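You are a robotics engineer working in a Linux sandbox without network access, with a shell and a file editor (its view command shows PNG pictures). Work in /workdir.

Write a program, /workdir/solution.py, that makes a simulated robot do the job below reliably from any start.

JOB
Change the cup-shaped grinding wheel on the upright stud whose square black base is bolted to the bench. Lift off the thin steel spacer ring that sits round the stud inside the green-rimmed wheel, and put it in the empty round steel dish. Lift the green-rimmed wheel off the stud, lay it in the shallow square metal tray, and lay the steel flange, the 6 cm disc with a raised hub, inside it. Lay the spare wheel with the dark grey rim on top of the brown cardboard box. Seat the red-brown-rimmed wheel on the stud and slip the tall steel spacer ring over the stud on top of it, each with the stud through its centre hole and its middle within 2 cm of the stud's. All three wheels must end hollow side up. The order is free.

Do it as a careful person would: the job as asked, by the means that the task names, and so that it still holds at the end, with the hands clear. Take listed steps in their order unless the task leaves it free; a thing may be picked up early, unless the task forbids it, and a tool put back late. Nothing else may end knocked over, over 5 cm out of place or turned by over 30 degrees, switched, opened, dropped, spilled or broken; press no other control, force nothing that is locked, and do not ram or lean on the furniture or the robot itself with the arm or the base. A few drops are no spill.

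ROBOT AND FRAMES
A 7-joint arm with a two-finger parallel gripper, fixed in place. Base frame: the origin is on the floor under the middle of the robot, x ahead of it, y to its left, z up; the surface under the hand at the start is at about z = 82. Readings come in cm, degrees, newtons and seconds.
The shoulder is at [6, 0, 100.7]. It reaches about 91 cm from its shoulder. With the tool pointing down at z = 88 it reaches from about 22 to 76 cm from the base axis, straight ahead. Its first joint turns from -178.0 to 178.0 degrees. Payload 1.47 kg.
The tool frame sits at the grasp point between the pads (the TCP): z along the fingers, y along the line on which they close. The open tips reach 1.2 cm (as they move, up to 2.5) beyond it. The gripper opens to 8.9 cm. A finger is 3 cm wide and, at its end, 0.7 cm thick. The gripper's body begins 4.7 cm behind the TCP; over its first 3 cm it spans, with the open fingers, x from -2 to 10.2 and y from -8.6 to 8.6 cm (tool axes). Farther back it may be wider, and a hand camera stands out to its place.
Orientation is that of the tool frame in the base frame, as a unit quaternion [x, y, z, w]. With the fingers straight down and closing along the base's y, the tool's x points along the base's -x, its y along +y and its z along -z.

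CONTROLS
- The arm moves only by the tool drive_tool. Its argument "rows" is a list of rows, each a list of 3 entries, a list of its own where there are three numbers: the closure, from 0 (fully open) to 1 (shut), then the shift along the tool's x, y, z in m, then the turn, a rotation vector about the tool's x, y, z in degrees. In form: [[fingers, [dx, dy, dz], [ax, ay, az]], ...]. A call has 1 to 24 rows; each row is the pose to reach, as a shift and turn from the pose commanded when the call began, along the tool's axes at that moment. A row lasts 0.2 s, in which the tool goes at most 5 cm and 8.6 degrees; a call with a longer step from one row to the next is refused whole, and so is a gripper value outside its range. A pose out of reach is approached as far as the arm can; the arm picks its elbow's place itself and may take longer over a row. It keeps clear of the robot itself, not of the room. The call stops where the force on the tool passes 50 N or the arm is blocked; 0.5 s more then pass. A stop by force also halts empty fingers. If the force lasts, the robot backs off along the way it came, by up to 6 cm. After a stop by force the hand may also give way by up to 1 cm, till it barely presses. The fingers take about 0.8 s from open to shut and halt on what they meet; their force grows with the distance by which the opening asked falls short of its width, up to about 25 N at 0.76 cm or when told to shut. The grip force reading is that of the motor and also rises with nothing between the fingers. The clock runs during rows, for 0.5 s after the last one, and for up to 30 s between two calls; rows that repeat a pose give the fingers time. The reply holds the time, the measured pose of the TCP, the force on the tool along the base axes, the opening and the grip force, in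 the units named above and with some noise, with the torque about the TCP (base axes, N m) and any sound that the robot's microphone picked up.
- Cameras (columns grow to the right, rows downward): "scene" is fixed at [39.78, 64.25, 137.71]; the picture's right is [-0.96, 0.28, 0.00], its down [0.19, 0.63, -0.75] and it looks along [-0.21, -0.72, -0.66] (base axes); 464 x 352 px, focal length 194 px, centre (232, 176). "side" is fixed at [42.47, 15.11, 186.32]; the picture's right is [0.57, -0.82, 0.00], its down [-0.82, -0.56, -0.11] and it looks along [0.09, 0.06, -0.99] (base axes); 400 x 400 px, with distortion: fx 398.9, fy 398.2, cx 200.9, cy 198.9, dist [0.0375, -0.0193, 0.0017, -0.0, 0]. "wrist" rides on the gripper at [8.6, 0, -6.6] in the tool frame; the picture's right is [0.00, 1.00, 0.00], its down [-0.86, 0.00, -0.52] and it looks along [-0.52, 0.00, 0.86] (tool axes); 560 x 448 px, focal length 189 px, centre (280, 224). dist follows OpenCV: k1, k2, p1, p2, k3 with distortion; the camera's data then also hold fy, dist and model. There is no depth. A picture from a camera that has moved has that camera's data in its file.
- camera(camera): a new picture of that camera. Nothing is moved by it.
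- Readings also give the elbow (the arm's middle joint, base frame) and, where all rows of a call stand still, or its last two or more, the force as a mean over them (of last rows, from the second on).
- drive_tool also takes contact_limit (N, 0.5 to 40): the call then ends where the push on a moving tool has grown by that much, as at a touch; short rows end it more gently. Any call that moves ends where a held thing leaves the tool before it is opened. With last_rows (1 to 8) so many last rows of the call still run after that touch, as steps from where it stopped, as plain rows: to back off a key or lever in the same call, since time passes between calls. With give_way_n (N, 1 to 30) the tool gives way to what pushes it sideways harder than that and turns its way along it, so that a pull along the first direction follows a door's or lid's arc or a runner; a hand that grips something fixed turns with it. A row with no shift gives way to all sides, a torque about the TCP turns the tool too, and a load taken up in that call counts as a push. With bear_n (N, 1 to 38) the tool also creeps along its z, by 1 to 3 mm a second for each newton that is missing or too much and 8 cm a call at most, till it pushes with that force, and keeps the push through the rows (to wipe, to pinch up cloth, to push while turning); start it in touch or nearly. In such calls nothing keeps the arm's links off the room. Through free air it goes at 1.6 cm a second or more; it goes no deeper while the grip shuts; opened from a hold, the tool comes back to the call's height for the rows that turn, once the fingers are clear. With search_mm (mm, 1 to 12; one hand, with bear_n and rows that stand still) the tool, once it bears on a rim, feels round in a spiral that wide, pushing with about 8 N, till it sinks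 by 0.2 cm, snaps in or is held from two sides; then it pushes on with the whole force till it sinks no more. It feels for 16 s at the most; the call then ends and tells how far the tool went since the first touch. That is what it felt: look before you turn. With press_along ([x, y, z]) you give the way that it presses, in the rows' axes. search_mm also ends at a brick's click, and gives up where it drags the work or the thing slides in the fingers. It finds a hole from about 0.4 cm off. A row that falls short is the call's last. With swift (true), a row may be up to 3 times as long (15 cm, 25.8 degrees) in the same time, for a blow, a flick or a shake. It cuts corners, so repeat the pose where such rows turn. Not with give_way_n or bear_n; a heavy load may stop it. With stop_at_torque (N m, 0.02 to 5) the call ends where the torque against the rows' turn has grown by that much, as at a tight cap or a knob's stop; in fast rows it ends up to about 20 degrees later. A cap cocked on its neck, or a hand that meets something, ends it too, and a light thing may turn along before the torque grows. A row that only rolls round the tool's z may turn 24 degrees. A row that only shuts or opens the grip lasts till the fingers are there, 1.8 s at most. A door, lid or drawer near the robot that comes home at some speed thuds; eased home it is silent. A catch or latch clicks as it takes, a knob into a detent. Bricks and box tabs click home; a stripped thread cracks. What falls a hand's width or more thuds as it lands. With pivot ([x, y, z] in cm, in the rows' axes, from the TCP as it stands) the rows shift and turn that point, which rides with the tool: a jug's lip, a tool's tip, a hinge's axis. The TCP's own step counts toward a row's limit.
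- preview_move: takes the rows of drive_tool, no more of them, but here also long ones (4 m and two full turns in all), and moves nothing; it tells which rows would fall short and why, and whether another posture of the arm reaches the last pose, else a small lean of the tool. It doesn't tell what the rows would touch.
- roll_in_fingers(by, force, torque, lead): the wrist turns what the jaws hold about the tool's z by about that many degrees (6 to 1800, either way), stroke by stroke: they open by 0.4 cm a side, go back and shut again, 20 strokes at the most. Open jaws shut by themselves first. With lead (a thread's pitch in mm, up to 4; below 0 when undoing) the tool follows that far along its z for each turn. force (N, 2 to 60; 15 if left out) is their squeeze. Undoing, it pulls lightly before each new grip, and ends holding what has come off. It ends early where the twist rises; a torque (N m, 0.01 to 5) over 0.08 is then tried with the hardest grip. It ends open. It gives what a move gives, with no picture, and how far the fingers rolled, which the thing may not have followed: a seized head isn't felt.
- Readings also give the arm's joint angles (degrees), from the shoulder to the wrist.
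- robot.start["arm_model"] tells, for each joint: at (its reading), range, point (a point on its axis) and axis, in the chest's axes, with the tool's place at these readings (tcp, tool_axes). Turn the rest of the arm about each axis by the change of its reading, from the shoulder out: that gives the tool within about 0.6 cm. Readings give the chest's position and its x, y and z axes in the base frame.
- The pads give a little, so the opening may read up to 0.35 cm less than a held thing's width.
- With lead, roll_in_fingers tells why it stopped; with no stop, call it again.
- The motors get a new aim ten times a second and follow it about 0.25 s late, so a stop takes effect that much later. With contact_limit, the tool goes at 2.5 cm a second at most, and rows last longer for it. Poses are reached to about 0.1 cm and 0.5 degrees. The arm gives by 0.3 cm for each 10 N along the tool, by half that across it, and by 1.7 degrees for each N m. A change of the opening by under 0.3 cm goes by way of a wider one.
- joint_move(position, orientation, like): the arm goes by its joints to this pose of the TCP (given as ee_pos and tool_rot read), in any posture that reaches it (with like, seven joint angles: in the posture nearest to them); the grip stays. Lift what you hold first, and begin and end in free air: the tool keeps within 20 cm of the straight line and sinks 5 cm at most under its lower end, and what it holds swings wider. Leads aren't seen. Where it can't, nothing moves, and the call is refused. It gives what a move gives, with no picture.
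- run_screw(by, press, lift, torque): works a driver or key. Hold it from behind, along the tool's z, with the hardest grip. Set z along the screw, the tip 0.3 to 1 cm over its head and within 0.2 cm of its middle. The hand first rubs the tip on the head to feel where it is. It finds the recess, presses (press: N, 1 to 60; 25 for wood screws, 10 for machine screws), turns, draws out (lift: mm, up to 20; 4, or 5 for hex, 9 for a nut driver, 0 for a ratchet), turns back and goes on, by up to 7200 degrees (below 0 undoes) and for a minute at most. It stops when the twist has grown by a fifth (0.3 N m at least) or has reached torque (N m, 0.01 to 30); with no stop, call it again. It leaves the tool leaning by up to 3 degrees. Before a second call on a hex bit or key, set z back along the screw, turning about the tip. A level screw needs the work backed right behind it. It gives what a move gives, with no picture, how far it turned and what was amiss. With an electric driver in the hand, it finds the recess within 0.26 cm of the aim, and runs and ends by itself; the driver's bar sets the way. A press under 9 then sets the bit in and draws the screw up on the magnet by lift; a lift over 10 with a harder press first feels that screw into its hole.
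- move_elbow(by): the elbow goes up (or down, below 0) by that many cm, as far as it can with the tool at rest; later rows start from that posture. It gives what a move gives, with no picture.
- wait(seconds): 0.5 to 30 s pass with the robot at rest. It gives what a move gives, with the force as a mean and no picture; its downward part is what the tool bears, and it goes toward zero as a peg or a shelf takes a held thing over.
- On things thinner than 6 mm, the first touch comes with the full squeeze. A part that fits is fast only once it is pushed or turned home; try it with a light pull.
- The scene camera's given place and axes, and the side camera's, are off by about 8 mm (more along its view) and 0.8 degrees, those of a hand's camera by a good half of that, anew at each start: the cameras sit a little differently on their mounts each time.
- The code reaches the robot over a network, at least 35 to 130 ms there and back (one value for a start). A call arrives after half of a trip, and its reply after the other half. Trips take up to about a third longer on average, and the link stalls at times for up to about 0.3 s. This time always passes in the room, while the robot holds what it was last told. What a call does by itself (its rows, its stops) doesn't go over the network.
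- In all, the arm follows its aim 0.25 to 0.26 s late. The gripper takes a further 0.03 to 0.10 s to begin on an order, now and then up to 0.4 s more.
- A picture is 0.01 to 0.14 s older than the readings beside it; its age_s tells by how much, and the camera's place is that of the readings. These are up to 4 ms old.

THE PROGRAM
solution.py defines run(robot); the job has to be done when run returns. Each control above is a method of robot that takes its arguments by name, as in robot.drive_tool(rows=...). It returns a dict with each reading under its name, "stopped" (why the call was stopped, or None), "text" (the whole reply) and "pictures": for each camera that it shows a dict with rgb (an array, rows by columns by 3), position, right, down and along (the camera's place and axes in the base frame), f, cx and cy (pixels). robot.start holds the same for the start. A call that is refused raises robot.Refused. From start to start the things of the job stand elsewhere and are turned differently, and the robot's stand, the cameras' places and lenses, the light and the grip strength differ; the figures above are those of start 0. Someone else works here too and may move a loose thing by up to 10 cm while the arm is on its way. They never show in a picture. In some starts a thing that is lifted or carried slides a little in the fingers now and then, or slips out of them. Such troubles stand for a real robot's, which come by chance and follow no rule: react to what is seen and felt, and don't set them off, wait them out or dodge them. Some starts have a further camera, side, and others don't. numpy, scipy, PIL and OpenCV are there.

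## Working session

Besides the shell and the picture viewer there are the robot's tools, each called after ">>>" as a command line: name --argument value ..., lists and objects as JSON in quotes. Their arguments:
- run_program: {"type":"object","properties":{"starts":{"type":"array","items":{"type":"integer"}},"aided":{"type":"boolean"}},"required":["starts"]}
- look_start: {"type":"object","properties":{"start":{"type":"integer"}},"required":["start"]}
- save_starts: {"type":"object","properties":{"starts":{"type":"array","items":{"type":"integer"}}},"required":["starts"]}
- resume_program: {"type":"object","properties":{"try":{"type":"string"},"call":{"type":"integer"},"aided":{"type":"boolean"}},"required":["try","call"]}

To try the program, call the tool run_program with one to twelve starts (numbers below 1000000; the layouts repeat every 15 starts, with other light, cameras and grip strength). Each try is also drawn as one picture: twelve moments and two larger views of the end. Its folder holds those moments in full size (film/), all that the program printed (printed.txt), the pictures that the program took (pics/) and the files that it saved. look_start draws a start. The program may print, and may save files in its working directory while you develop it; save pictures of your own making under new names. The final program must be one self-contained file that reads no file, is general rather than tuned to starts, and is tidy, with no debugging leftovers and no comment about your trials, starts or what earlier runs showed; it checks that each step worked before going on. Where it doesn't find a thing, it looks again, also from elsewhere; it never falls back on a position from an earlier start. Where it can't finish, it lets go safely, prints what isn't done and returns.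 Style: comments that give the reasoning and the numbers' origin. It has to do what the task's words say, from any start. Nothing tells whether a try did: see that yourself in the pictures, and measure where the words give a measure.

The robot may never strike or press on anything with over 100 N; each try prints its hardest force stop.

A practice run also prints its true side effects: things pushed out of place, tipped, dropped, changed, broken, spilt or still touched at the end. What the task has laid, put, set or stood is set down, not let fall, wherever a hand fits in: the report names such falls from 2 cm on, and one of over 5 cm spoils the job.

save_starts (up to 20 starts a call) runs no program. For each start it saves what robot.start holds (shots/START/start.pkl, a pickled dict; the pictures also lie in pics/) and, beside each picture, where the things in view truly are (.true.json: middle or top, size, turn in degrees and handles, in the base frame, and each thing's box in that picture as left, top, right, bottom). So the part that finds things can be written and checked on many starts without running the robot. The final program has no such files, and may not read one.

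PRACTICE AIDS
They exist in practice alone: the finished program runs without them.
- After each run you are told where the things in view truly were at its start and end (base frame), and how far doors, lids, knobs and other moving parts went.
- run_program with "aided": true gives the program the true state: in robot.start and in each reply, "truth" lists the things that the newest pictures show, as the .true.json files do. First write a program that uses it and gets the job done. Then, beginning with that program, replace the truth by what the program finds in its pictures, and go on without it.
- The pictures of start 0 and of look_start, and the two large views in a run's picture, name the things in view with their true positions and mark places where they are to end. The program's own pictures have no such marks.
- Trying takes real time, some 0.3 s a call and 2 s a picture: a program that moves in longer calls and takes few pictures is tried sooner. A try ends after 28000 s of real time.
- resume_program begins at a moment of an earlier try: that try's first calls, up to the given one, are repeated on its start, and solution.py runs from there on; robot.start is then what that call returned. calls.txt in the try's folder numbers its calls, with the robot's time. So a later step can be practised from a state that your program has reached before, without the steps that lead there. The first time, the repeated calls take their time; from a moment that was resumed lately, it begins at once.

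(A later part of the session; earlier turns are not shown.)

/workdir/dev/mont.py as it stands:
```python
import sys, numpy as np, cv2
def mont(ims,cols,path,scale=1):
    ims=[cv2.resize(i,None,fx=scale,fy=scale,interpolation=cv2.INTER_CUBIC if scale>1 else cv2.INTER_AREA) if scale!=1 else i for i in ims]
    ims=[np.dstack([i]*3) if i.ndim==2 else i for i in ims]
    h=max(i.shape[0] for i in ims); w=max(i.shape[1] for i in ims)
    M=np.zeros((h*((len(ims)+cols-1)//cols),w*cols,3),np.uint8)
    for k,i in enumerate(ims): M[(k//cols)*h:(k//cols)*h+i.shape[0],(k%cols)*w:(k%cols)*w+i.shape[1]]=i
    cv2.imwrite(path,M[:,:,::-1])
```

View /workdir/v/a.png

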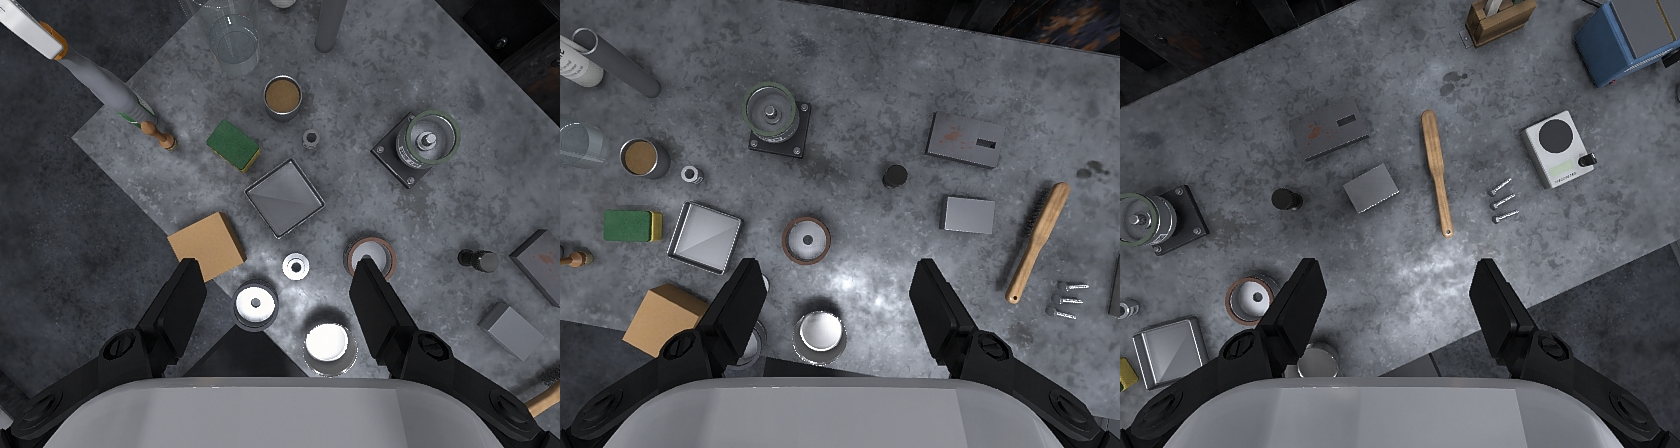

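View /workdir/v/b.png

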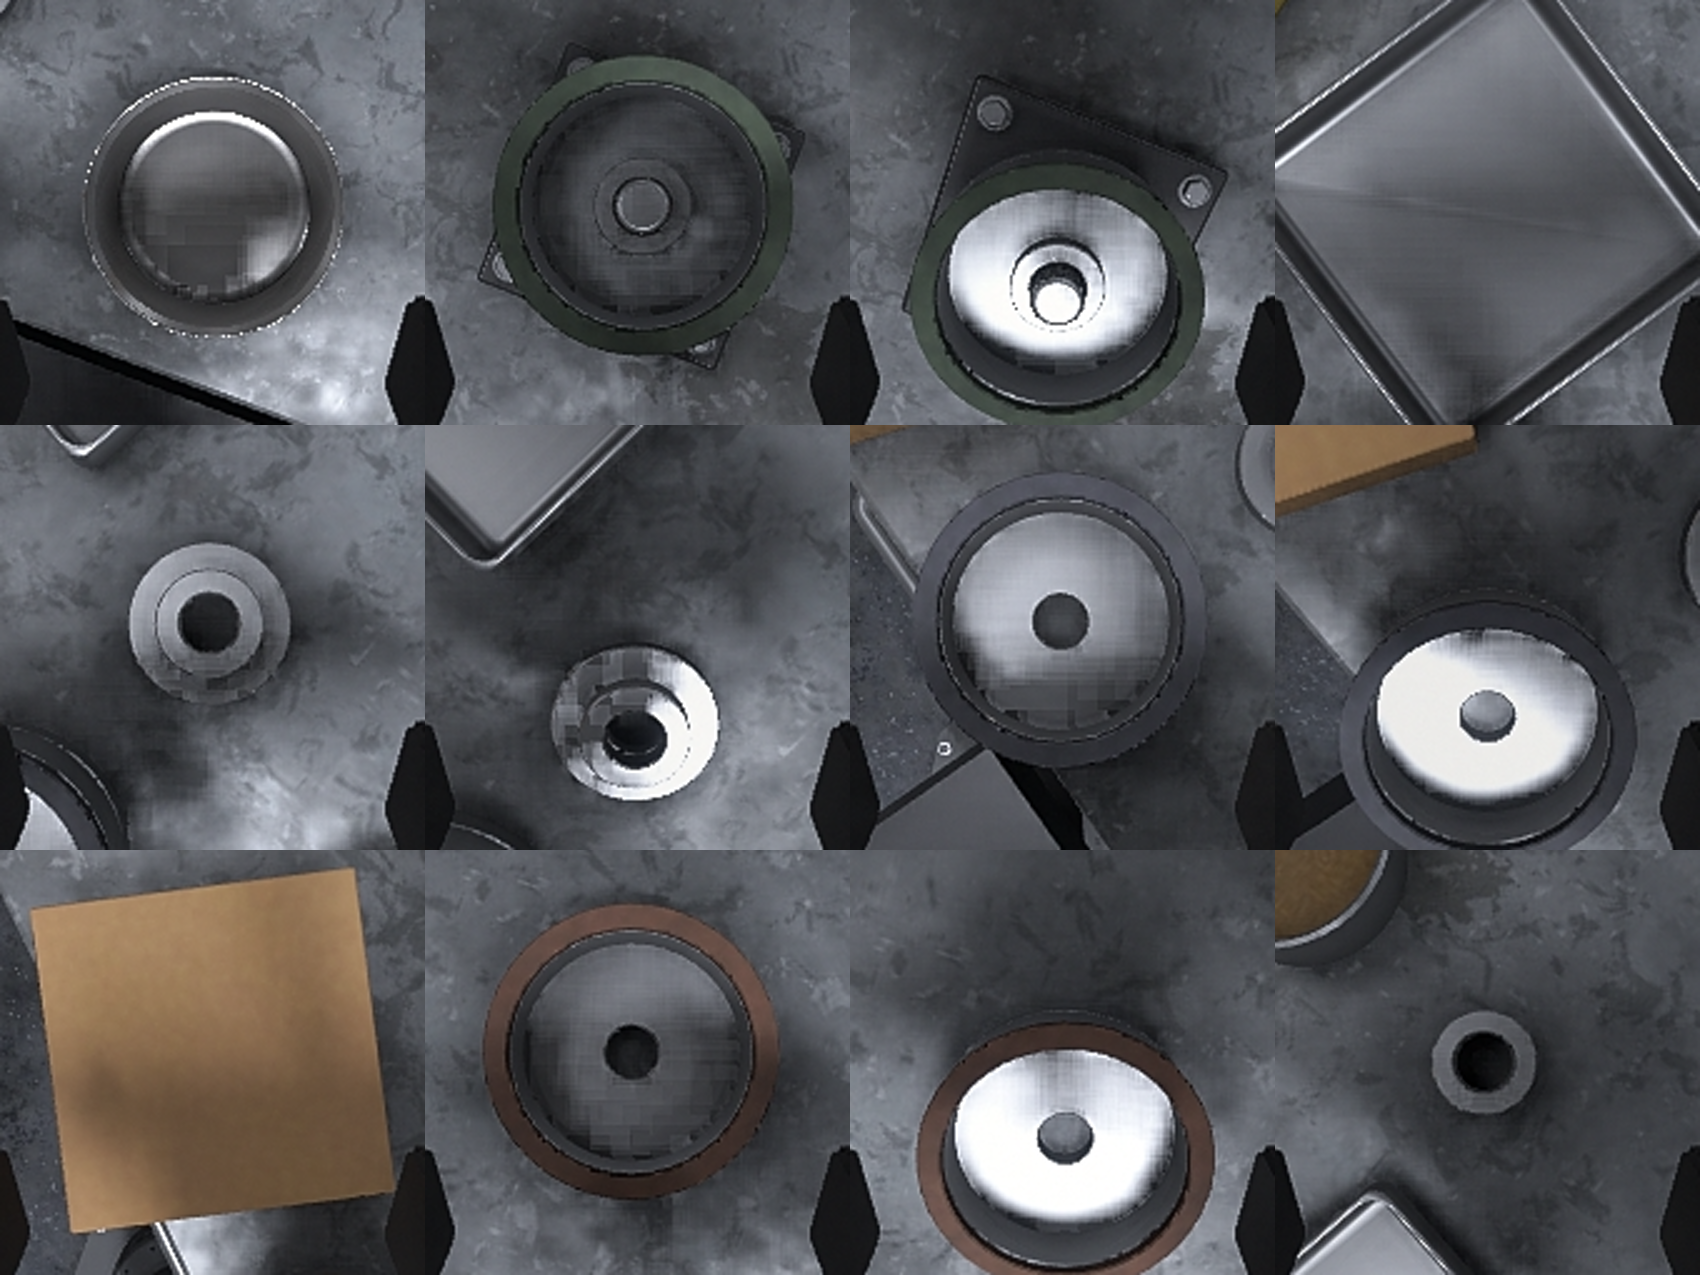

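```bash
cd /workdir; cat > dev/cal.py <<'E'
import numpy as np, cv2, pickle, time, sys
from scipy.spatial.transform import Rotation as Ro
from scipy.optimize import least_squares
np.set_printoptions(precision=3,suppress=True,linewidth=160)
L=pickle.load(open(sys.argv[1],'rb'))
for l in L[:15]:
    R=Ro.from_quat(l['q']).as_matrix(); w=l['pic']
    print(l['tag'],R.T@(w['position']-l['ee']),R.T@w['along'],R.T@w['right'])
sift=cv2.SIFT_create(contrastThreshold=0.01)
V=[]
for l in L:
    w=l['pic']; g=cv2.cvtColor(w['rgb'],cv2.COLOR_RGB2GRAY)
    m=np.full(g.shape,255,np.uint8); m[250:]=0; m[:365,225:335]=255
    t=time.time(); k,d=sift.detectAndCompute(g,m)
    R=np.column_stack([w['right'],w['down'],w['along']]); u,_,vt=np.linalg.svd(R); R=u@vt
    uv=np.array([q.pt for q in k]); 
    V.append(dict(uv=uv,d=d,R=R,c=np.array(w['position']),f=w['f'],cx=w['cx'],cy=w['cy'],sz=np.array([q.size for q in k])))
    print(len(k),round(time.time()-t,2),end='; ')
def hit(v,uv,x):
    R=v['R']@Ro.from_rotvec(x[3:6]).as_matrix(); c=v['c']+v['R']@x[:3]
    d=np.c_[(uv[:,0]-v['cx']+.25)/v['f']/(1+x[7]),(uv[:,1]-v['cy']+.25)/v['f']/(1+x[7]),np.ones(len(uv))]@R.T
    t=(x[6]-c[2])/d[:,2]
    return c[:2]+t[:,None]*d[:,:2],t
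x0=np.array([0,0,0,0,0,0,82.,0])
P=[]
bf=cv2.BFMatcher()
for i in range(len(V)):
    for j in range(i):
        mm=[a for a,b in bf.knnMatch(V[i]['d'],V[j]['d'],k=2) if a.distance<.75*b.distance]
        if len(mm)<8: continue
        a=V[i]['uv'][[m.queryIdx for m in mm]]; b=V[j]['uv'][[m.trainIdx for m in mm]]
        ok=np.linalg.norm(hit(V[i],a,x0)[0]-hit(V[j],b,x0)[0],axis=1)<3
        if ok.sum()>=8: P.append((i,j,a[ok],b[ok]))
print(len(P),sum(len(p[2]) for p in P))
def res(x,P,fixf):
    o=[]
    for i,j,a,b in P:
        pa,ta=hit(V[i],a,x); pb,tb=hit(V[j],b,x)
        o.append(((pa-pb)*(189/np.hypot(ta,tb))[:,None]).ravel())
    return np.concatenate(o+[[x[7]*(1e5 if fixf else 0)]])
for name,Q in(('all',P),('no survey',[p for p in P if p[1]>2]),('survey only',[p for p in P if p[0]<=2]),('even',P[::2]),('odd',P[1::2])):
  for fixf in (1,0):
    x=x0
    for s in(3,1,.3): x=least_squares(res,x,args=(Q,fixf),loss='cauchy',f_scale=s,x_scale=[1,1,1,.02,.02,.02,1,.02]).x
    r=res(x,Q,fixf); print(name,x[:3],np.degrees(x[3:6]),x[6:],np.median(abs(r)),len(r))
E
python3 dev/cal.py runs/002_start0/log.pkl
```

```text
survey [ 8.613  0.052 -6.639] [-0.519 -0.     0.855] [-0.002  1.    -0.001]
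survey [ 8.628  0.112 -6.632] [-0.518  0.001  0.855] [-0.003  1.    -0.003]
survey [ 8.698  0.067 -6.56 ] [-0.519  0.003  0.855] [-0.001  1.    -0.003]
steel parts dish [ 8.641  0.035 -6.681] [-0.517  0.001  0.856] [-0.     1.    -0.002]
cup wheel [ 8.6    0.05  -6.613] [-0.519  0.002  0.855] [-0.001  1.    -0.003]
cup wheel [ 8.667  0.085 -6.577] [-0.52  -0.     0.854] [-0.003  1.    -0.001]
weighing tray [ 8.621  0.067 -6.658] [-0.519 -0.001  0.855] [-0.002  1.     0.   ]
wheel flange [ 8.621  0.018 -6.642] [-0.519 -0.     0.855] [-0.002  1.    -0.001]
wheel flange [ 8.618  0.044 -6.657] [-0.518  0.001  0.855] [-0.002  1.    -0.003]
cup wheel [ 8.667  0.041 -6.586] [-0.522 -0.001  0.853] [-0.003  1.    -0.001]
cup wheel [ 8.625  0.047 -6.544] [-0.519  0.001  0.855] [-0.002  1.    -0.002]
wheel box [ 8.608  0.031 -6.671] [-0.52  -0.001  0.854] [-0.001  1.     0.   ]
cup wheel [ 8.659  0.081 -6.596] [-0.519  0.     0.855] [-0.  1. -0.]
cup wheel [ 8.673  0.06  -6.633] [-0.518 -0.     0.856] [-0.002  1.    -0.001]
spacer ring [ 8.641  0.07  -6.683] [-0.519 -0.001  0.855] [-0.001  1.     0.001]
1748 0.55; 1875 0.18; 2028 0.16; 1416 0.14; 1539 0.14; 1683 0.17; 1613 0.13; 1358 0.13; 1125 0.12; 1315 0.13; 932 0.14; 1392 0.14; 1487 0.14; 1502 0.13; 1317 0.13; 64 3579
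all [ 0.197  0.319 -0.124] [ 0.006 -0.001 -0.279] [81.995 -0.   ] 0.16990974324418362 7159
all [ 0.208  0.282 -0.108] [-0.029 -0.002 -0.272] [82.017 -0.003] 0.15910370215200448 7159
no survey [ 0.193  0.277 -0.153] [-0.003  0.03  -0.269] [82.013 -0.   ] 0.16690330119678135 4465
no survey [ 0.195  0.283 -0.127] [-0.009  0.034 -0.268] [82.027 -0.002] 0.1633445225515355 4465
survey only [ 1.907 -5.015  6.61 ] [-0.053 -0.021  1.546] [70.478  0.   ] 0.10437234408221523 1011
survey only [ -44537.836  -32092.849 -539406.325] [ -6.054   1.673 -77.387] [  210.959 40013.862] 1.3482119568093218e-05 1011
even [ 0.197  0.318 -0.068] [-0.007  0.001 -0.271] [81.939 -0.   ] 0.16039282360363952 4191
even [ 0.206  0.278 -0.063] [-0.032 -0.003 -0.27 ] [81.972 -0.003] 0.15102202649129187 4191
odd [ 0.212  0.307 -0.198] [ 0.02  -0.005 -0.282] [82.057 -0.   ] 0.17316607184602148 2969
odd [ 0.216  0.276 -0.17 ] [-0.024 -0.002 -0.273] [82.065 -0.003] 0.16984586513785602 2969
```

```bash
cd /workdir; cat > dev/lib0.py <<'E'
import numpy as np, pickle, time
from scipy.spatial.transform import Rotation as Ro
SH=np.array([6.,0.])
def frame(yaw,tilt):
    a,t=np.radians(yaw),np.radians(tilt)
    h=np.array([np.cos(a),np.sin(a),0]); up=np.array([0,0,1.])
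    x=np.cos(t)*h+np.sin(t)*up; z=np.sin(t)*h-np.cos(t)*up
    return np.column_stack([x,np.cross(z,x),z])
def azi(p): return np.degrees(np.arctan2(p[1],p[0]-6))
class A:
    def __init__(s,robot):
        s.r=robot; s.last=robot.start; s.grip=0; s.log=[]; s.p,s.R=s.pose()
    def pose(s): return np.array(s.last['ee_pos']),Ro.from_quat(s.last['tool_rot']).as_matrix()
    def go(s,p,R=None,grip=None,step=4.0,hold=0,**kw):
        if grip is not None: s.grip=grip
        if R is None: R=s.R
        p=np.array(p,float)
        while True:
            p0,R0=s.p,s.R
            d=R0.T@(p-p0); w=Ro.from_matrix(R0.T@R).as_rotvec(degrees=True)
            n=max(1,int(np.ceil(max(np.linalg.norm(d)/step,np.linalg.norm(w)/7))))
            ks=[min(k,n)/n for k in range(1,min(n+hold,24)+1)]
            rows=[[s.grip,list(d*k/100),list(w*k)] for k in ks]
            s.last=s.r.drive_tool(rows=rows,**kw)
            p1,R1=s.pose()
            s.p,s.R=p0+R0@d*ks[-1],R0@Ro.from_rotvec(w*ks[-1],degrees=True).as_matrix()
            print('go',np.round(p,2),'err',np.round(p1-s.p,2),np.round(Ro.from_matrix(R1.T@s.R).as_rotvec(degrees=True),2),s.last['stopped'],'F',s.last['ft_force'],'w',s.last['grip_width'],s.last['gripper_force'],'el',s.last['elbow'][2])
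            if s.last['stopped']: s.p,s.R=p1,R1; return
            if ks[-1]==1: return
    def shot(s,tag,cam='wrist'):
        r=s.r.camera(camera=cam)
        w=r['pictures'][cam]
        s.log.append(dict(tag=tag,pic={k:w[k] for k in w},ee=s.last['ee_pos'],q=s.last['tool_rot'],w=s.last['grip_width'],truth=r.get('truth')))
        pickle.dump(s.log,open('log.pkl','wb'))
        return r
    def jm(s,p,R,like):
        s.last=s.r.joint_move(position=list(p),orientation=list(Ro.from_matrix(R).as_quat()),like=like); s.p,s.R=np.array(p,float),R
        print('jm',s.last['joint angles'],s.last['elbow'])
def campose(c,yaw,tilt):
    R=frame(yaw,tilt); return np.array(c)-R@[8.6,0,-6.6],R
def aim(x,dist,yaw,tilt):
    R=frame(yaw,tilt); return campose(np.array(x)-dist*R@[-.517,0,.856],yaw,tilt)
E
cat dev/lib0.py - > solution.py <<'E'
def run(robot):
    a=A(robot)
    T=robot.start['truth']
    a.go([a.p[0],a.p[1],118])
    a.jm(*campose([50,15,118],20,10),like=[20,-10,0,70,0,80,0])
    for k in range(4):
        r=robot.wait(seconds=.5); print(r['ee_pos'],r['tool_rot'],r['ft_force'],r['wrist_torque'],r['joint angles'],robot.camera(camera='wrist')['pictures']['wrist']['position'])
    print(robot.move_elbow(by=20)['text'])
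    for t in T:
        if t['name'] in('cup wheel','steel parts dish','wheel flange','weighing tray') or (t['name']=='spacer ring' and t['size'][2]>1):
            x,y,z=t['centre']; az=azi([x,y])
            if t['name']=='cup wheel' and x<30: continue
            far=np.hypot(x-6,y)>65
            a.go([a.p[0],a.p[1],100])
            for k,(dy,tl) in enumerate([(0,5),(-70,0),(70,0),(0,-10)] if not far else [(0,10),(0,50),(0,65),(-30,55)]):
                p,R=aim([x,y,z],(17 if not far else 20) if t['size'][0]>8 else 15,az+dy,tl)
                if k==0: a.go([p[0],p[1],100],R)
                a.go(p,R,hold=2); a.shot((t['name'],t['centre']))
    a.go([a.p[0],a.p[1],100])
    for g in (0,.3,.55,.8,1):
        a.go([55,2,90],frame(0,0),grip=g,hold=4); a.go([55,2,85.5],hold=2)
        a.go([55,2,82],step=.2,contact_limit=3); print('TOUCH',g,a.last['text'])
        r=robot.wait(seconds=.5); print(r['ee_pos'],r['ft_force'])
        a.shot(('touch',g))
    a.go([55,2,100])
E
```

```text
(no output)
```

>>> run_program --starts '[0]' --aided true

```text
start 0: the program ran to its end; ended at 137 s after 98 calls; force stops 0; side effects: none; picture: runs/003_start0/film.png
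truly, at the start (base frame, cm): spacer ring middle [71.0, 25.0, 87.3], turned -90.0 degrees; steel parts dish middle [29.0, 8.4, 84.1], turned 153.0 degrees; cup wheel middle [71.0, 25.0, 87.6], turned -90.0 degrees; weighing tray middle [44.3, 36.7, 82.9], turned 171.0 degrees; wheel flange middle [35.6, 24.4, 82.8], turned 103.0 degrees; cup wheel middle [23.8, 25.0, 83.6], turned -90.0 degrees; wheel box middle [25.5, 40.3, 84.2], turned -108.0 degrees; cup wheel middle [47.7, 14.7, 83.6], turned -178.0 degrees; mounting stud seat top [71.0, 25.0, 86.0], turned -90.0 degrees; spacer ring middle [57.3, 41.8, 83.0], turned -57.0 degrees; felt dauber middle [35.0, 63.0, 86.2], turned -90.0 degrees; sponge middle [44.3, 52.0, 83.6]; degreaser bottle trigger middle [35.0, 75.9, 100.0], turned to -0.0 degrees (shut 0.0, open 20.0); degreaser bottle middle [35.0, 72.8, 93.2], turned -90.0 degrees; left bench drawer middle [37.3, 31.0, 70.9], slid to 0.0 (shut 0.0, open 36.0)
truly, at the end (base frame, cm): spacer ring middle [71.0, 25.0, 87.3], turned -90.0 degrees; steel parts dish middle [29.0, 8.4, 84.1], turned 153.0 degrees; cup wheel middle [71.0, 25.0, 87.6], turned -90.0 degrees; weighing tray middle [44.8, 38.6, 82.9], turned 171.0 degrees; wheel flange middle [35.6, 24.4, 82.8], turned 103.0 degrees; cup wheel middle [23.8, 25.0, 83.6], turned -90.0 degrees; wheel box middle [25.5, 40.3, 84.2], turned -108.0 degrees; cup wheel middle [47.7, 14.7, 83.6], turned -178.0 degrees; mounting stud seat top [71.0, 25.0, 86.0], turned -90.0 degrees; spacer ring middle [57.3, 41.8, 83.0], turned -57.0 degrees; knurled flange nut middle [63.8, -1.0, 84.4], turned -90.0 degrees; setting block middle [58.8, -18.0, 83.2], turned -86.0 degrees; clamp plate middle [74.8,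 -15.0, 82.8], turned -93.0 degrees; wire brush middle [55.8, -32.0, 84.0], turned -15.0 degrees; near grinder start button middle [92.5, -5.5, 101.5], slid to -0.0 (shut 0.0, open 0.4); near grinder main switch middle [92.1, -5.5, 109.0], turned to 0.0 degrees (shut 0.0, open 90.0)
truly, parts that move: degreaser bottle trigger turns from 0 (shut) to 20 (open) degrees: -0 at the start, -0 to -0 on the way, -0 at the end; left bench drawer slides from 0 (shut) to 360 (open) mm: 0 at the start, 0 to 0 on the way, 0 at the end; near grinder start button slides from 0 (shut) to 4 (open) mm: -0 at the start, -0 to -0 on the way, -0 at the end; near grinder main switch turns from 0 (shut) to 90 (open) degrees: 0 at the start, 0 to 0 on the way, 0 at the end
0, 1.0, 0.0], [0.0, 0.0, 1.0]]
stopped in row 7: the force on the tool changed by as much as was asked; the commanded pose now lies on the row's line, as far along as the tool got
[54.99, 2.03, 84.42] [0.1, -0.3, 0.3]
go [55.  2. 90.] err [-0.06  0.1   0.06] [-0.34  0.    0.11] None F [-0.9, 0.5, -0.3] w 1.78 0.1 el 115.58
go [55.   2.  85.5] err [ 0.1   0.07 -0.01] [-0.34  0.    0.11] None F [-0.6, -0.4, 0.2] w 1.78 0.1 el 113.28
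go [55.  2. 82.] err [0.09 0.05 2.51] [-0.34  0.    0.11] stopped in row 7: the force on the tool changed by as much as was asked; the commanded pose now lies on the row's line, as far along as the tool got F [0.0, -0.4, -0.1] w 1.78 0.1 el 113.42
TOUCH 0.8 clock: 127.6
ee_pos: [55.09, 2.05, 84.51]
tool_rot: [1.0, 0.001, 0.0, -0.003]
ft_force: [0.0, -0.4, -0.1]
wrist_torque: [0.02, -0.01, -0.02]
grip_width: 1.78
gripper_force: 0.1
joint angles: [111.6, -64.1, -91.2, 116.3, -66.7, 77.7, 45.0]
elbow: [20.62, -22.5, 113.42]
joints allow a turn about the tool's z of: [160.0, -220.0]
chest position: [-0.02, 0.0, 100.69]
chest axes: [[1.0, 0.0, 0.0], [0.0, 1.0, 0.0], [0.0, 0.0, 1.0]]
stopped in row 7: the force on the tool changed by as much as was asked; the commanded pose now lies on the row's line, as far along as the tool got
[55.1, 2.04, 84.51] [0.1, 0.5, 0.3]
go [55.  2. 90.] err [-0.09 -0.16 -0.13] [0.11 0.23 0.11] None F [0.4, 0.1, 0.4] w 0.0 20.5 el 115.85
go [55.   2.  85.5] err [-0.03 -0.11 -0.15] [0.11 0.23 0.11] None F [0.9, -0.3, -0.3] w 0.0 19.8 el 113.53
go [55.  2. 82.] err [ 0.02 -0.01  2.44] [0.11 0.23 0.11] stopped in row 7: the force on the tool changed by as much as was asked; the commanded pose now lies on the row's line, as far along as the tool got F [-0.2, -0.4, 0.4] w 0.0 20.1 el 113.74
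TOUCH 1 clock: 134.0
ee_pos: [55.02, 1.99, 84.44]
tool_rot: [1.0, 0.001, -0.002, 0.001]
ft_force: [-0.2, -0.4, 0.4]
wrist_torque: [-0.04, 0.02, -0.01]
grip_width: 0.0
gripper_force: 20.1
joint angles: [111.8, -63.4, -91.6, 116.3, -66.4, 77.5, 45.0]
elbow: [20.68, -22.13, 113.74]
joints allow a turn about the tool's z of: [160.0, -220.0]
chest position: [-0.02, 0.0, 100.69]
chest axes: [[1.0, 0.0, 0.0], [0.0, 1.0, 0.0], [0.0, 0.0, 1.0]]
stopped in row 7: the force on the tool changed by as much as was asked; the commanded pose now lies on the row's line, as far along as the tool got
[55.03, 1.97, 84.44] [-0.1, 0.4, -0.3]
go [ 55.   2. 100.] err [ 0.05 -0.23 -0.3 ] [-0.11 -0.11 -0.11] None F [0.2, -0.5, 0.1] w 0.0 20.3 el 118.3
```

```bash
cd /workdir; grep -E "^(go|jm|\[|ee_pos|elbow|stopped|The|the)" runs/003_start0/printed.txt | cut -c1-150 | head -72;  python3 -c "
import sys; sys.path.insert(0,'dev')
from mont import *
import pickle
L=pickle.load(open('runs/003_start0/log.pkl','rb'))
mont([l['pic']['rgb'][140:310,195:365] for l in L[:24]],6,'v/b.png',1.8)
mont([l['pic']['rgb'] for l in L[24:]],3,'v/a.png',1)
"
```

```text
go [ 23.83  42.93 118.  ] err [0.03 0.09 0.1 ] [0. 0. 0.] None F [0.4, 0.4, -0.2] w 8.89 0.0 el 129.81
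jm [-29.7, -32.5, 35.3, 121.0, 21.6, 77.3, -20.5] [-2.9, 8.65, 127.57]
[43.15, 12.52, 110.03] [0.981, 0.173, 0.087, -0.015] [-0.2, 0.1, 0.1] [0.0, -0.01, 0.01] [-29.7, -32.4, 35.4, 120.9, 21.6, 77.2, -20.3] [ 50.08  14.96
[43.14, 12.52, 110.03] [0.981, 0.173, 0.087, -0.015] [0.6, 0.3, 0.5] [0.0, 0.02, 0.01] [-29.7, -32.4, 35.4, 120.9, 21.6, 77.2, -20.3] [ 50.08  14.96 1
[43.14, 12.52, 110.03] [0.981, 0.173, 0.087, -0.015] [-1.1, -0.5, -0.6] [0.01, 0.01, 0.01] [-29.7, -32.4, 35.4, 120.9, 21.6, 77.2, -20.3] [ 50.08  14.
[43.14, 12.52, 110.03] [0.981, 0.173, 0.087, -0.015] [0.6, -0.6, -0.9] [0.01, 0.0, -0.01] [-29.7, -32.4, 35.4, 120.9, 21.6, 77.2, -20.3] [ 50.08  14.9
ee_pos: [43.16, 12.51, 110.01]
elbow: [-2.36, 1.75, 128.84]
go [ 43.12  12.5  100.  ] err [-0.27 -0.09  0.1 ] [ 0.01 -0.02  0.12] None F [-0.3, 0.3, 1.4] w 8.89 0.1 el 129.21
go [ 28.53   8.23 100.  ] err [-0.29  0.02 -0.16] [-0.18 -0.5  -0.13] None F [-0.1, 0.1, -0.1] w 8.89 0.1 el 121.06
go [28.53  8.23 92.04] err [-0.14  0.23 -0.23] [-0.24 -0.17 -0.13] None F [0.0, -0.6, 0.1] w 8.89 0.1 el 122.08
go [29.12  8.26 92.05] err [-0.04  0.18 -0.04] [ 0.1  -0.05  0.03] None F [0.2, 0.0, 0.4] w 8.89 0.1 el 122.47
go [29.    8.59 92.05] err [ 0.01  0.03 -0.04] [0.08 0.08 0.1 ] None F [0.3, -0.1, 0.5] w 8.89 0.2 el 125.12
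go [30.47  8.94 91.9 ] err [-0.05  0.01 -0.04] [ 0.2  -0.05 -0.3 ] None F [-0.3, 0.6, -0.3] w 8.89 0.1 el 128.34
go [ 30.47   8.94 100.  ] err [-0.19  0.    0.05] [ 0.1  -0.18 -0.3 ] None F [0.4, -0.5, 0.1] w 8.89 0.1 el 127.54
go [ 70.89  24.96 100.  ] err [ 0.27 -0.12  0.31] [-0.03 -0.04  0.25] None F [-0.6, 0.4, 0.3] w 8.89 0.1 el 119.32
go [70.89 24.96 98.26] err [ 0.21 -0.16  0.05] [-0.03 -0.04  0.25] None F [0.2, 0.1, 0.0] w 8.89 0.0 el 119.7
go [64.52 22.51 95.7 ] err [-0.11  0.    0.2 ] [0.08 0.08 0.11] None F [-0.9, -0.4, -0.5] w 8.89 0.1 el 128.1
go [62.79 21.84 93.62] err [-0.04 -0.01  0.18] [-0.25 -0.01 -0.02] None F [-1.4, -0.1, -0.1] w 8.89 0.1 el 125.9
go [63.47 26.19 95.06] err [0.1  0.05 0.13] [ 0.03  0.07 -0.07] None F [0.9, 0.3, -0.3] w 8.89 0.1 el 115.29
go [ 63.47  26.19 100.  ] err [0.04 0.31 0.  ] [ 0.03  0.07 -0.07] None F [-0.1, 0.5, -0.3] w 8.89 0.1 el 115.82
go [ 43.94  36.35 100.  ] err [-0.08 -0.03 -0.16] [ 0.05 -0.05 -0.04] None F [-0.3, -0.2, 0.2] w 8.89 0.1 el 126.41
go [43.94 36.35 90.84] err [-0.01  0.32 -0.14] [ 0.06 -0.04 -0.19] None F [-0.7, 0.5, 0.3] w 8.89 0.1 el 124.8
go [44.47 36.62 90.85] err [-0.06  0.02 -0.08] [-0.14 -0.09 -0.02] None F [0.4, -0.5, -0.1] w 8.89 0.1 el 120.57
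go [44.22 36.87 90.85] err [-0.   -0.06  0.01] [-0.1   0.06  0.05] None F [0.1, -0.4, 0.7] w 8.89 0.0 el 125.93
go [45.43 37.78 90.7 ] err [-0.01 -0.01  0.11] [0.06 0.04 0.08] None F [-0.6, -0.4, -0.1] w 8.89 0.1 el 120.64
go [ 45.43  37.78 100.  ] err [0.01 0.11 0.05] [ 0.1  -0.07  0.07] None F [-0.7, -0.4, -0.5] w 8.89 0.1 el 122.24
go [ 34.53  23.52 100.  ] err [-0.12 -0.14 -0.12] [-0.18 -0.3   0.16] None F [0.3, -0.2, 0.1] w 8.89 0.0 el 124.81
go [34.53 23.52 88.94] err [0.02 0.33 0.05] [-0.11 -0.15  0.16] None F [-0.7, 0.4, -0.1] w 8.89 0.1 el 124.65
go [34.87 24.83 89.04] err [-0.01  0.01  0.  ] [ 0.08 -0.14 -0.1 ] None F [0.1, 0.6, 0.0] w 8.89 0.0 el 121.24
go [35.88 23.6  89.04] err [-0.   -0.    0.02] [ 0.07  0.09 -0.12] None F [-0.9, 0.2, 0.4] w 8.89 0.1 el 129.08
go [35.79 24.56 89.09] err [0.02 0.02 0.03] [ 0.16  0.05 -0.1 ] None F [0.1, 1.3, -0.5] w 8.89 0.1 el 126.5
go [ 35.79  24.56 100.  ] err [ 0.08 -0.01 -0.1 ] [ 0.2  -0.05 -0.1 ] None F [-0.5, 1.4, 0.0] w 8.89 0.1 el 126.52
go [ 47.22  14.53 100.  ] err [ 0.12 -0.1  -0.19] [-0.34  0.18  0.04] None F [0.3, 0.0, 0.3] w 8.89 0.1 el 127.71
go [47.22 14.53 91.54] err [-0.02 -0.21 -0.08] [-0.07 -0.01 -0.06] None F [-0.8, 0.8, 0.1] w 8.89 0.1 el 128.14
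go [47.82 14.55 91.55] err [0.03 0.03 0.11] [-0.01  0.26  0.17] None F [-0.3, 0.0, 0.1] w 8.89 0.1 el 123.94
go [47.7  14.89 91.55] err [-0.06  0.03  0.02] [-0.08  0.24 -0.07] None F [-0.4, 0.2, -0.8] w 8.89 0.2 el 130.02
go [49.18 15.22 91.4 ] err [ 0.04 -0.09 -0.04] [-0.18 -0.13 -0.1 ] None F [0.4, 0.1, -0.8] w 8.89 0.1 el 128.15
go [ 49.18  15.22 100.  ] err [0.03 0.02 0.  ] [-0.15 -0.25  0.01] None F [-0.6, -0.8, 0.5] w 8.89 0.0 el 129.24
go [ 55.81  40.59 100.  ] err [ 0.03 -0.1   0.36] [ 0.08 -0.09 -0.22] None F [0.5, -0.4, 0.6] w 8.89 0.1 el 120.58
go [55.81 40.59 89.  ] err [ 0.1  -0.12  0.01] [ 0.01 -0.24 -0.23] None F [0.2, -0.3, -0.2] w 8.89 0.1 el 117.69
go [53.17 38.44 86.36] err [-0.07 -0.04 -0.01] [-0.08  0.11 -0.02] None F [0.3, -0.2, 0.3] w 8.89 0.0 el 120.81
go [52.64 38.   84.87] err [0.22 0.17 0.58] [-0.12 -0.45 -0.66] None F [1.0, 0.8, 8.7] w 8.91 0.8 el 116.2
go [51.78 40.91 85.89] err [0.01 0.04 0.07] [-0.17  0.01  0.05] None F [0.7, 0.4, 0.6] w 8.88 0.1 el 117.97
go [ 51.78  40.91 100.  ] err [ 0.06 -0.1   0.13] [-0.17  0.01  0.05] None F [1.3, -0.1, -0.7] w 8.88 0.1 el 123.02
go [55.  2. 90.] err [0.24 0.01 0.1 ] [-0.23  0.    0.  ] None F [0.2, 0.6, -0.2] w 8.88 0.1 el 114.67
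go [55.   2.  85.5] err [0.23 0.07 0.21] [-0.23  0.    0.  ] None F [0.0, -0.1, 0.5] w 8.88 0.0 el 113.52
go [55.  2. 82.] err [0.1  0.   1.26] [-0.11  0.    0.  ] stopped in row 14: the force on the tool changed by as much as was asked; the commanded pose
ee_pos: [55.1, 2.0, 83.26]
elbow: [20.92, -22.74, 112.53]
stopped in row 14: the force on the tool changed by as much as was asked; the commanded pose now lies on the row's line, as far along as the tool got
[55.09, 2.0, 83.26] [1.0, -0.7, -0.2]
go [55.  2. 90.] err [-0.11 -0.15 -0.03] [-0.23  0.    0.  ] None F [-0.1, -0.2, 0.1] w 6.18 0.1 el 114.73
go [55.   2.  85.5] err [-0.16  0.01 -0.13] [-0.23  0.    0.  ] None F [-0.4, -0.1, 0.1] w 6.18 0.0 el 113.52
go [55.  2. 82.] err [-0.12 -0.04  2.06] [-0.11  0.    0.  ] stopped in row 9: the force on the tool changed by as much as was asked; the commanded po
ee_pos: [54.88, 1.96, 84.06]
elbow: [20.77, -23.22, 112.91]
stopped in row 9: the force on the tool changed by as much as was asked; the commanded pose now lies on the row's line, as far along as the tool got
[54.88, 1.96, 84.06] [0.0, -0.1, 1.4]
go [55.  2. 90.] err [0.14 0.03 0.05] [ 0.34 -0.11  0.11] None F [0.1, -0.1, -0.1] w 3.99 0.1 el 115.21
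go [55.   2.  85.5] err [ 0.01 -0.01 -0.04] [ 0.34 -0.11  0.11] None F [-0.6, -0.5, 0.5] w 3.99 0.1 el 113.36
go [55.  2. 82.] err [-0.02  0.03  2.41] [ 0.34 -0.    0.11] stopped in row 7: the force on the tool changed by as much as was asked; the commanded po
ee_pos: [54.98, 2.03, 84.41]
elbow: [20.49, -22.78, 113.32]
stopped in row 7: the force on the tool changed by as much as was asked; the commanded pose now lies on the row's line, as far along as the tool got
[54.99, 2.03, 84.42] [0.1, -0.3, 0.3]
go [55.  2. 90.] err [-0.06  0.1   0.06] [-0.34  0.    0.11] None F [-0.9, 0.5, -0.3] w 1.78 0.1 el 115.58
go [55.   2.  85.5] err [ 0.1   0.07 -0.01] [-0.34  0.    0.11] None F [-0.6, -0.4, 0.2] w 1.78 0.1 el 113.28
go [55.  2. 82.] err [0.09 0.05 2.51] [-0.34  0.    0.11] stopped in row 7: the force on the tool changed by as much as was asked; the commanded pose 
ee_pos: [55.09, 2.05, 84.51]
elbow: [20.62, -22.5, 113.42]
stopped in row 7: the force on the tool changed by as much as was asked; the commanded pose now lies on the row's line, as far along as the tool got
```

View /workdir/v/b.png

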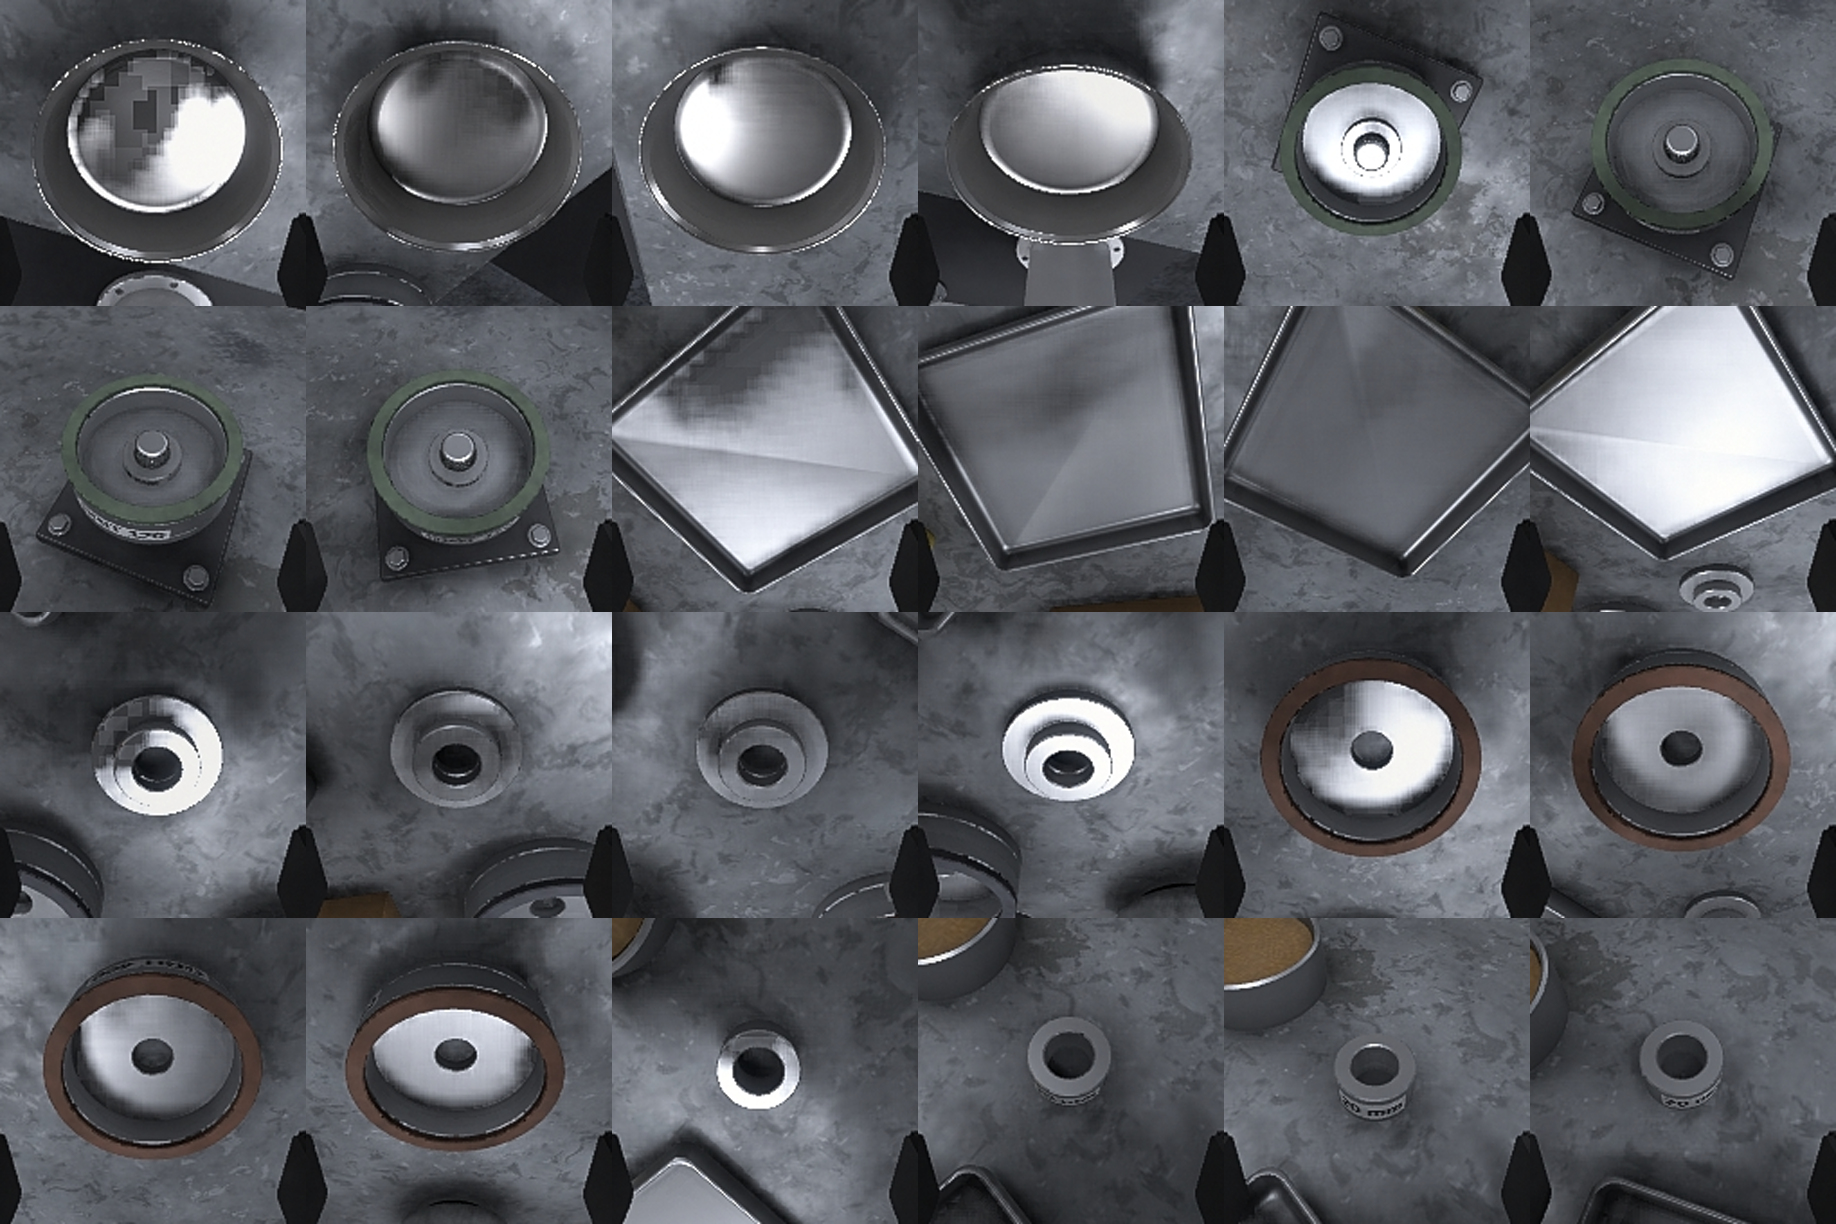

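View /workdir/v/a.png

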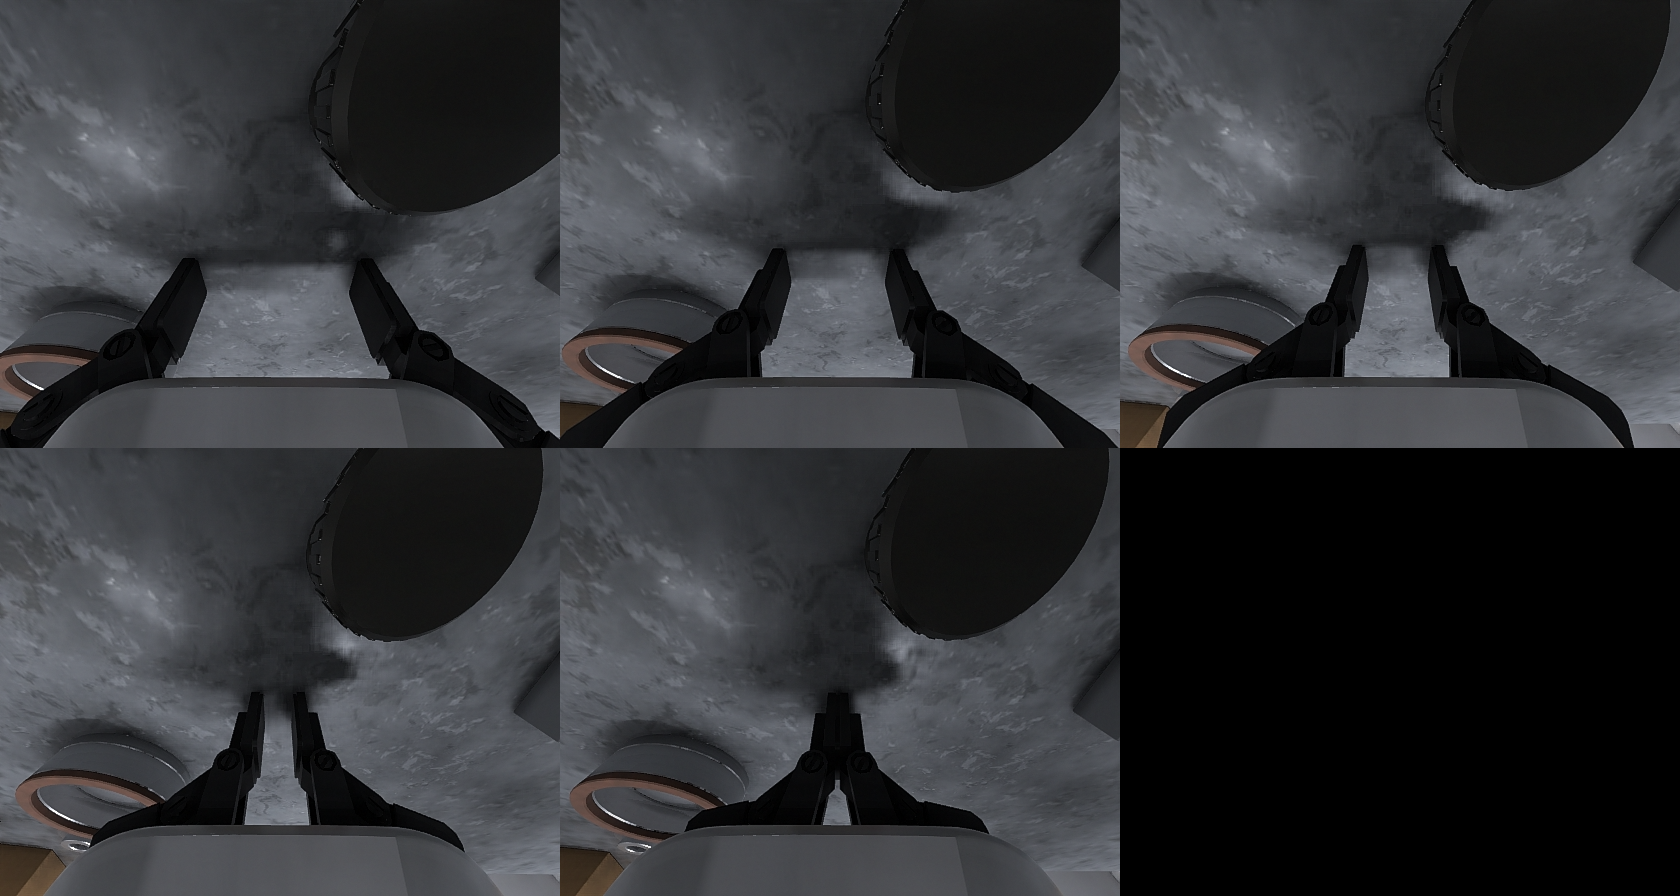

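```bash
cd /workdir; cat > dev/geo.py <<'E'
import sys; sys.argv=['', 'runs/003_start0/log.pkl']; sys.path.insert(0,'dev')
import io, contextlib
src=open('dev/cal.py').read().split("for name,Q in")[0].replace("L=pickle.load(open(sys.argv[1],'rb'))","L=pickle.load(open(sys.argv[1],'rb'))[:24]")
with contextlib.redirect_stdout(io.StringIO()): exec(src)
x=x0
for s in(3,1,.3): x=least_squares(res,x,args=(P,1),loss='cauchy',f_scale=s,x_scale=[1,1,1,.02,.02,.02,1,.02]).x
print(x,np.median(abs(res(x,P,1))))
from mont import mont
def proj(v,X):
    R=v['R']@Ro.from_rotvec(x[3:6]).as_matrix(); c=v['c']+v['R']@x[:3]
    q=(X-c)@R; return np.stack([q[...,0]/q[...,2]*v['f']+v['cx']-.5,q[...,1]/q[...,2]*v['f']+v['cy']-.5],-1)
out=[]
from scipy.ndimage import maximum_filter
for k in range(0,24,4):
    name,c=L[k]['tag']
    if 'tray' in name: continue
    G=[]
    for l in L[k:k+4]:
        g=np.log(l['pic']['rgb'].astype(np.float32)+20); g=cv2.GaussianBlur(g,(0,0),.6)
        G.append((cv2.Sobel(g,cv2.CV_32F,1,0)/8,cv2.Sobel(g,cv2.CV_32F,0,1)/8))
    th=np.linspace(0,2*np.pi,90,endpoint=False)
    def acc(cx,cy,rs,hs):
        r,h,t=np.meshgrid(rs,hs,th,indexing='xy'); S=0
        for v,(gx,gy) in zip(V[k:k+4],G):
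            X=np.stack([cx+r*np.cos(t),cy+r*np.sin(t),82+h],-1); u=proj(v,X).astype(np.float32)
            T=np.roll(u,-1,2)-np.roll(u,1,2); T/=np.linalg.norm(T,axis=-1,keepdims=True)
            uu=u.reshape(-1,len(th),2)
            a=cv2.remap(gx,uu[...,0],uu[...,1],cv2.INTER_LINEAR).reshape(*r.shape,3); b=cv2.remap(gy,uu[...,0],uu[...,1],cv2.INTER_LINEAR).reshape(*r.shape,3)
            m=np.linalg.norm(a*T[...,1:2]-b*T[...,0:1],axis=-1); S=S+np.sqrt(m).mean(-1)
        return S/4
    base=4 if c[2]>86 else 0
    rs=np.arange(.5,6,.04); hs=np.arange(-.5,5.5,.05)+base
    best=max(((np.sort(acc(c[0]+dx,c[1]+dy,rs[::2],hs[::2]).ravel())[-40:].mean(),dx,dy) for dx in(-.1,-.05,0,.05,.1) for dy in(-.1,-.05,0,.05,.1)))
    S=acc(c[0]+best[1],c[1]+best[2],rs,hs)
    pk=np.argwhere((S==maximum_filter(S,(9,5)))); pk=sorted(pk,key=lambda p:-S[p[0],p[1]])[:9]
    print(name,c,best[1:],[(round(rs[j],2).item(),round(hs[i],2).item(),round(float(S[i,j]),2)) for i,j in pk])
    out.append((S[::-1]/S.max()*255).astype(np.uint8))
mont(out,5,'v/a.png',2.6)
E
python3 dev/geo.py
```

```text
[ 0.118  0.242 -0.142 -0.001 -0.    -0.004 81.994 -0.   ] 0.21422237410041073
steel parts dish [29.0, 8.4, 84.1] (0, -0.05) [(4.58, 1.35, 0.61), (5.5, 4.25, 0.47), (5.06, 4.0, 0.38), (5.42, 3.65, 0.36), (5.1, 4.65, 0.35), (4.94, 4.8, 0.35), (2.9, 3.45, 0.28), (5.82, 3.25, 0.27), (2.66, 3.95, 0.27)]
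cup wheel [71.0, 25.0, 87.6] (-0.05, -0.1) [(0.9, 6.7, 0.61), (1.1, 5.75, 0.57), (4.26, 7.25, 0.5), (4.14, 7.0, 0.47), (0.5, 3.65, 0.45), (1.62, 5.15, 0.39), (4.9, 5.9, 0.39), (1.3, 3.95, 0.38), (5.1, 5.55, 0.37)]
wheel flange [35.6, 24.4, 82.8] (0, -0.05) [(1.06, 1.6, 0.84), (2.98, 0.65, 0.63), (0.9, 1.15, 0.55), (1.74, 0.4, 0.43), (1.58, 0.65, 0.42), (0.5, 2.35, 0.41), (1.94, 1.65, 0.41), (1.58, -0.0, 0.4), (1.34, 0.05, 0.39)]
cup wheel [47.7, 14.7, 83.6] (-0.05, -0.1) [(1.1, 0.8, 0.86), (4.14, 2.95, 0.66), (4.22, 3.25, 0.64), (5.02, 3.25, 0.5), (0.9, 0.3, 0.5), (4.74, 2.3, 0.42), (0.5, 1.75, 0.42), (3.78, 0.9, 0.37), (3.62, 1.25, 0.37)]
spacer ring [57.3, 41.8, 83.0] (0, -0.1) [(1.06, 1.9, 0.77), (1.78, 1.9, 0.48), (1.58, 0.75, 0.4), (0.78, 0.9, 0.39), (1.26, -0.35, 0.35), (1.82, 0.35, 0.34), (1.34, 2.85, 0.33), (0.5, -0.4, 0.32), (0.7, 4.1, 0.23)]
```

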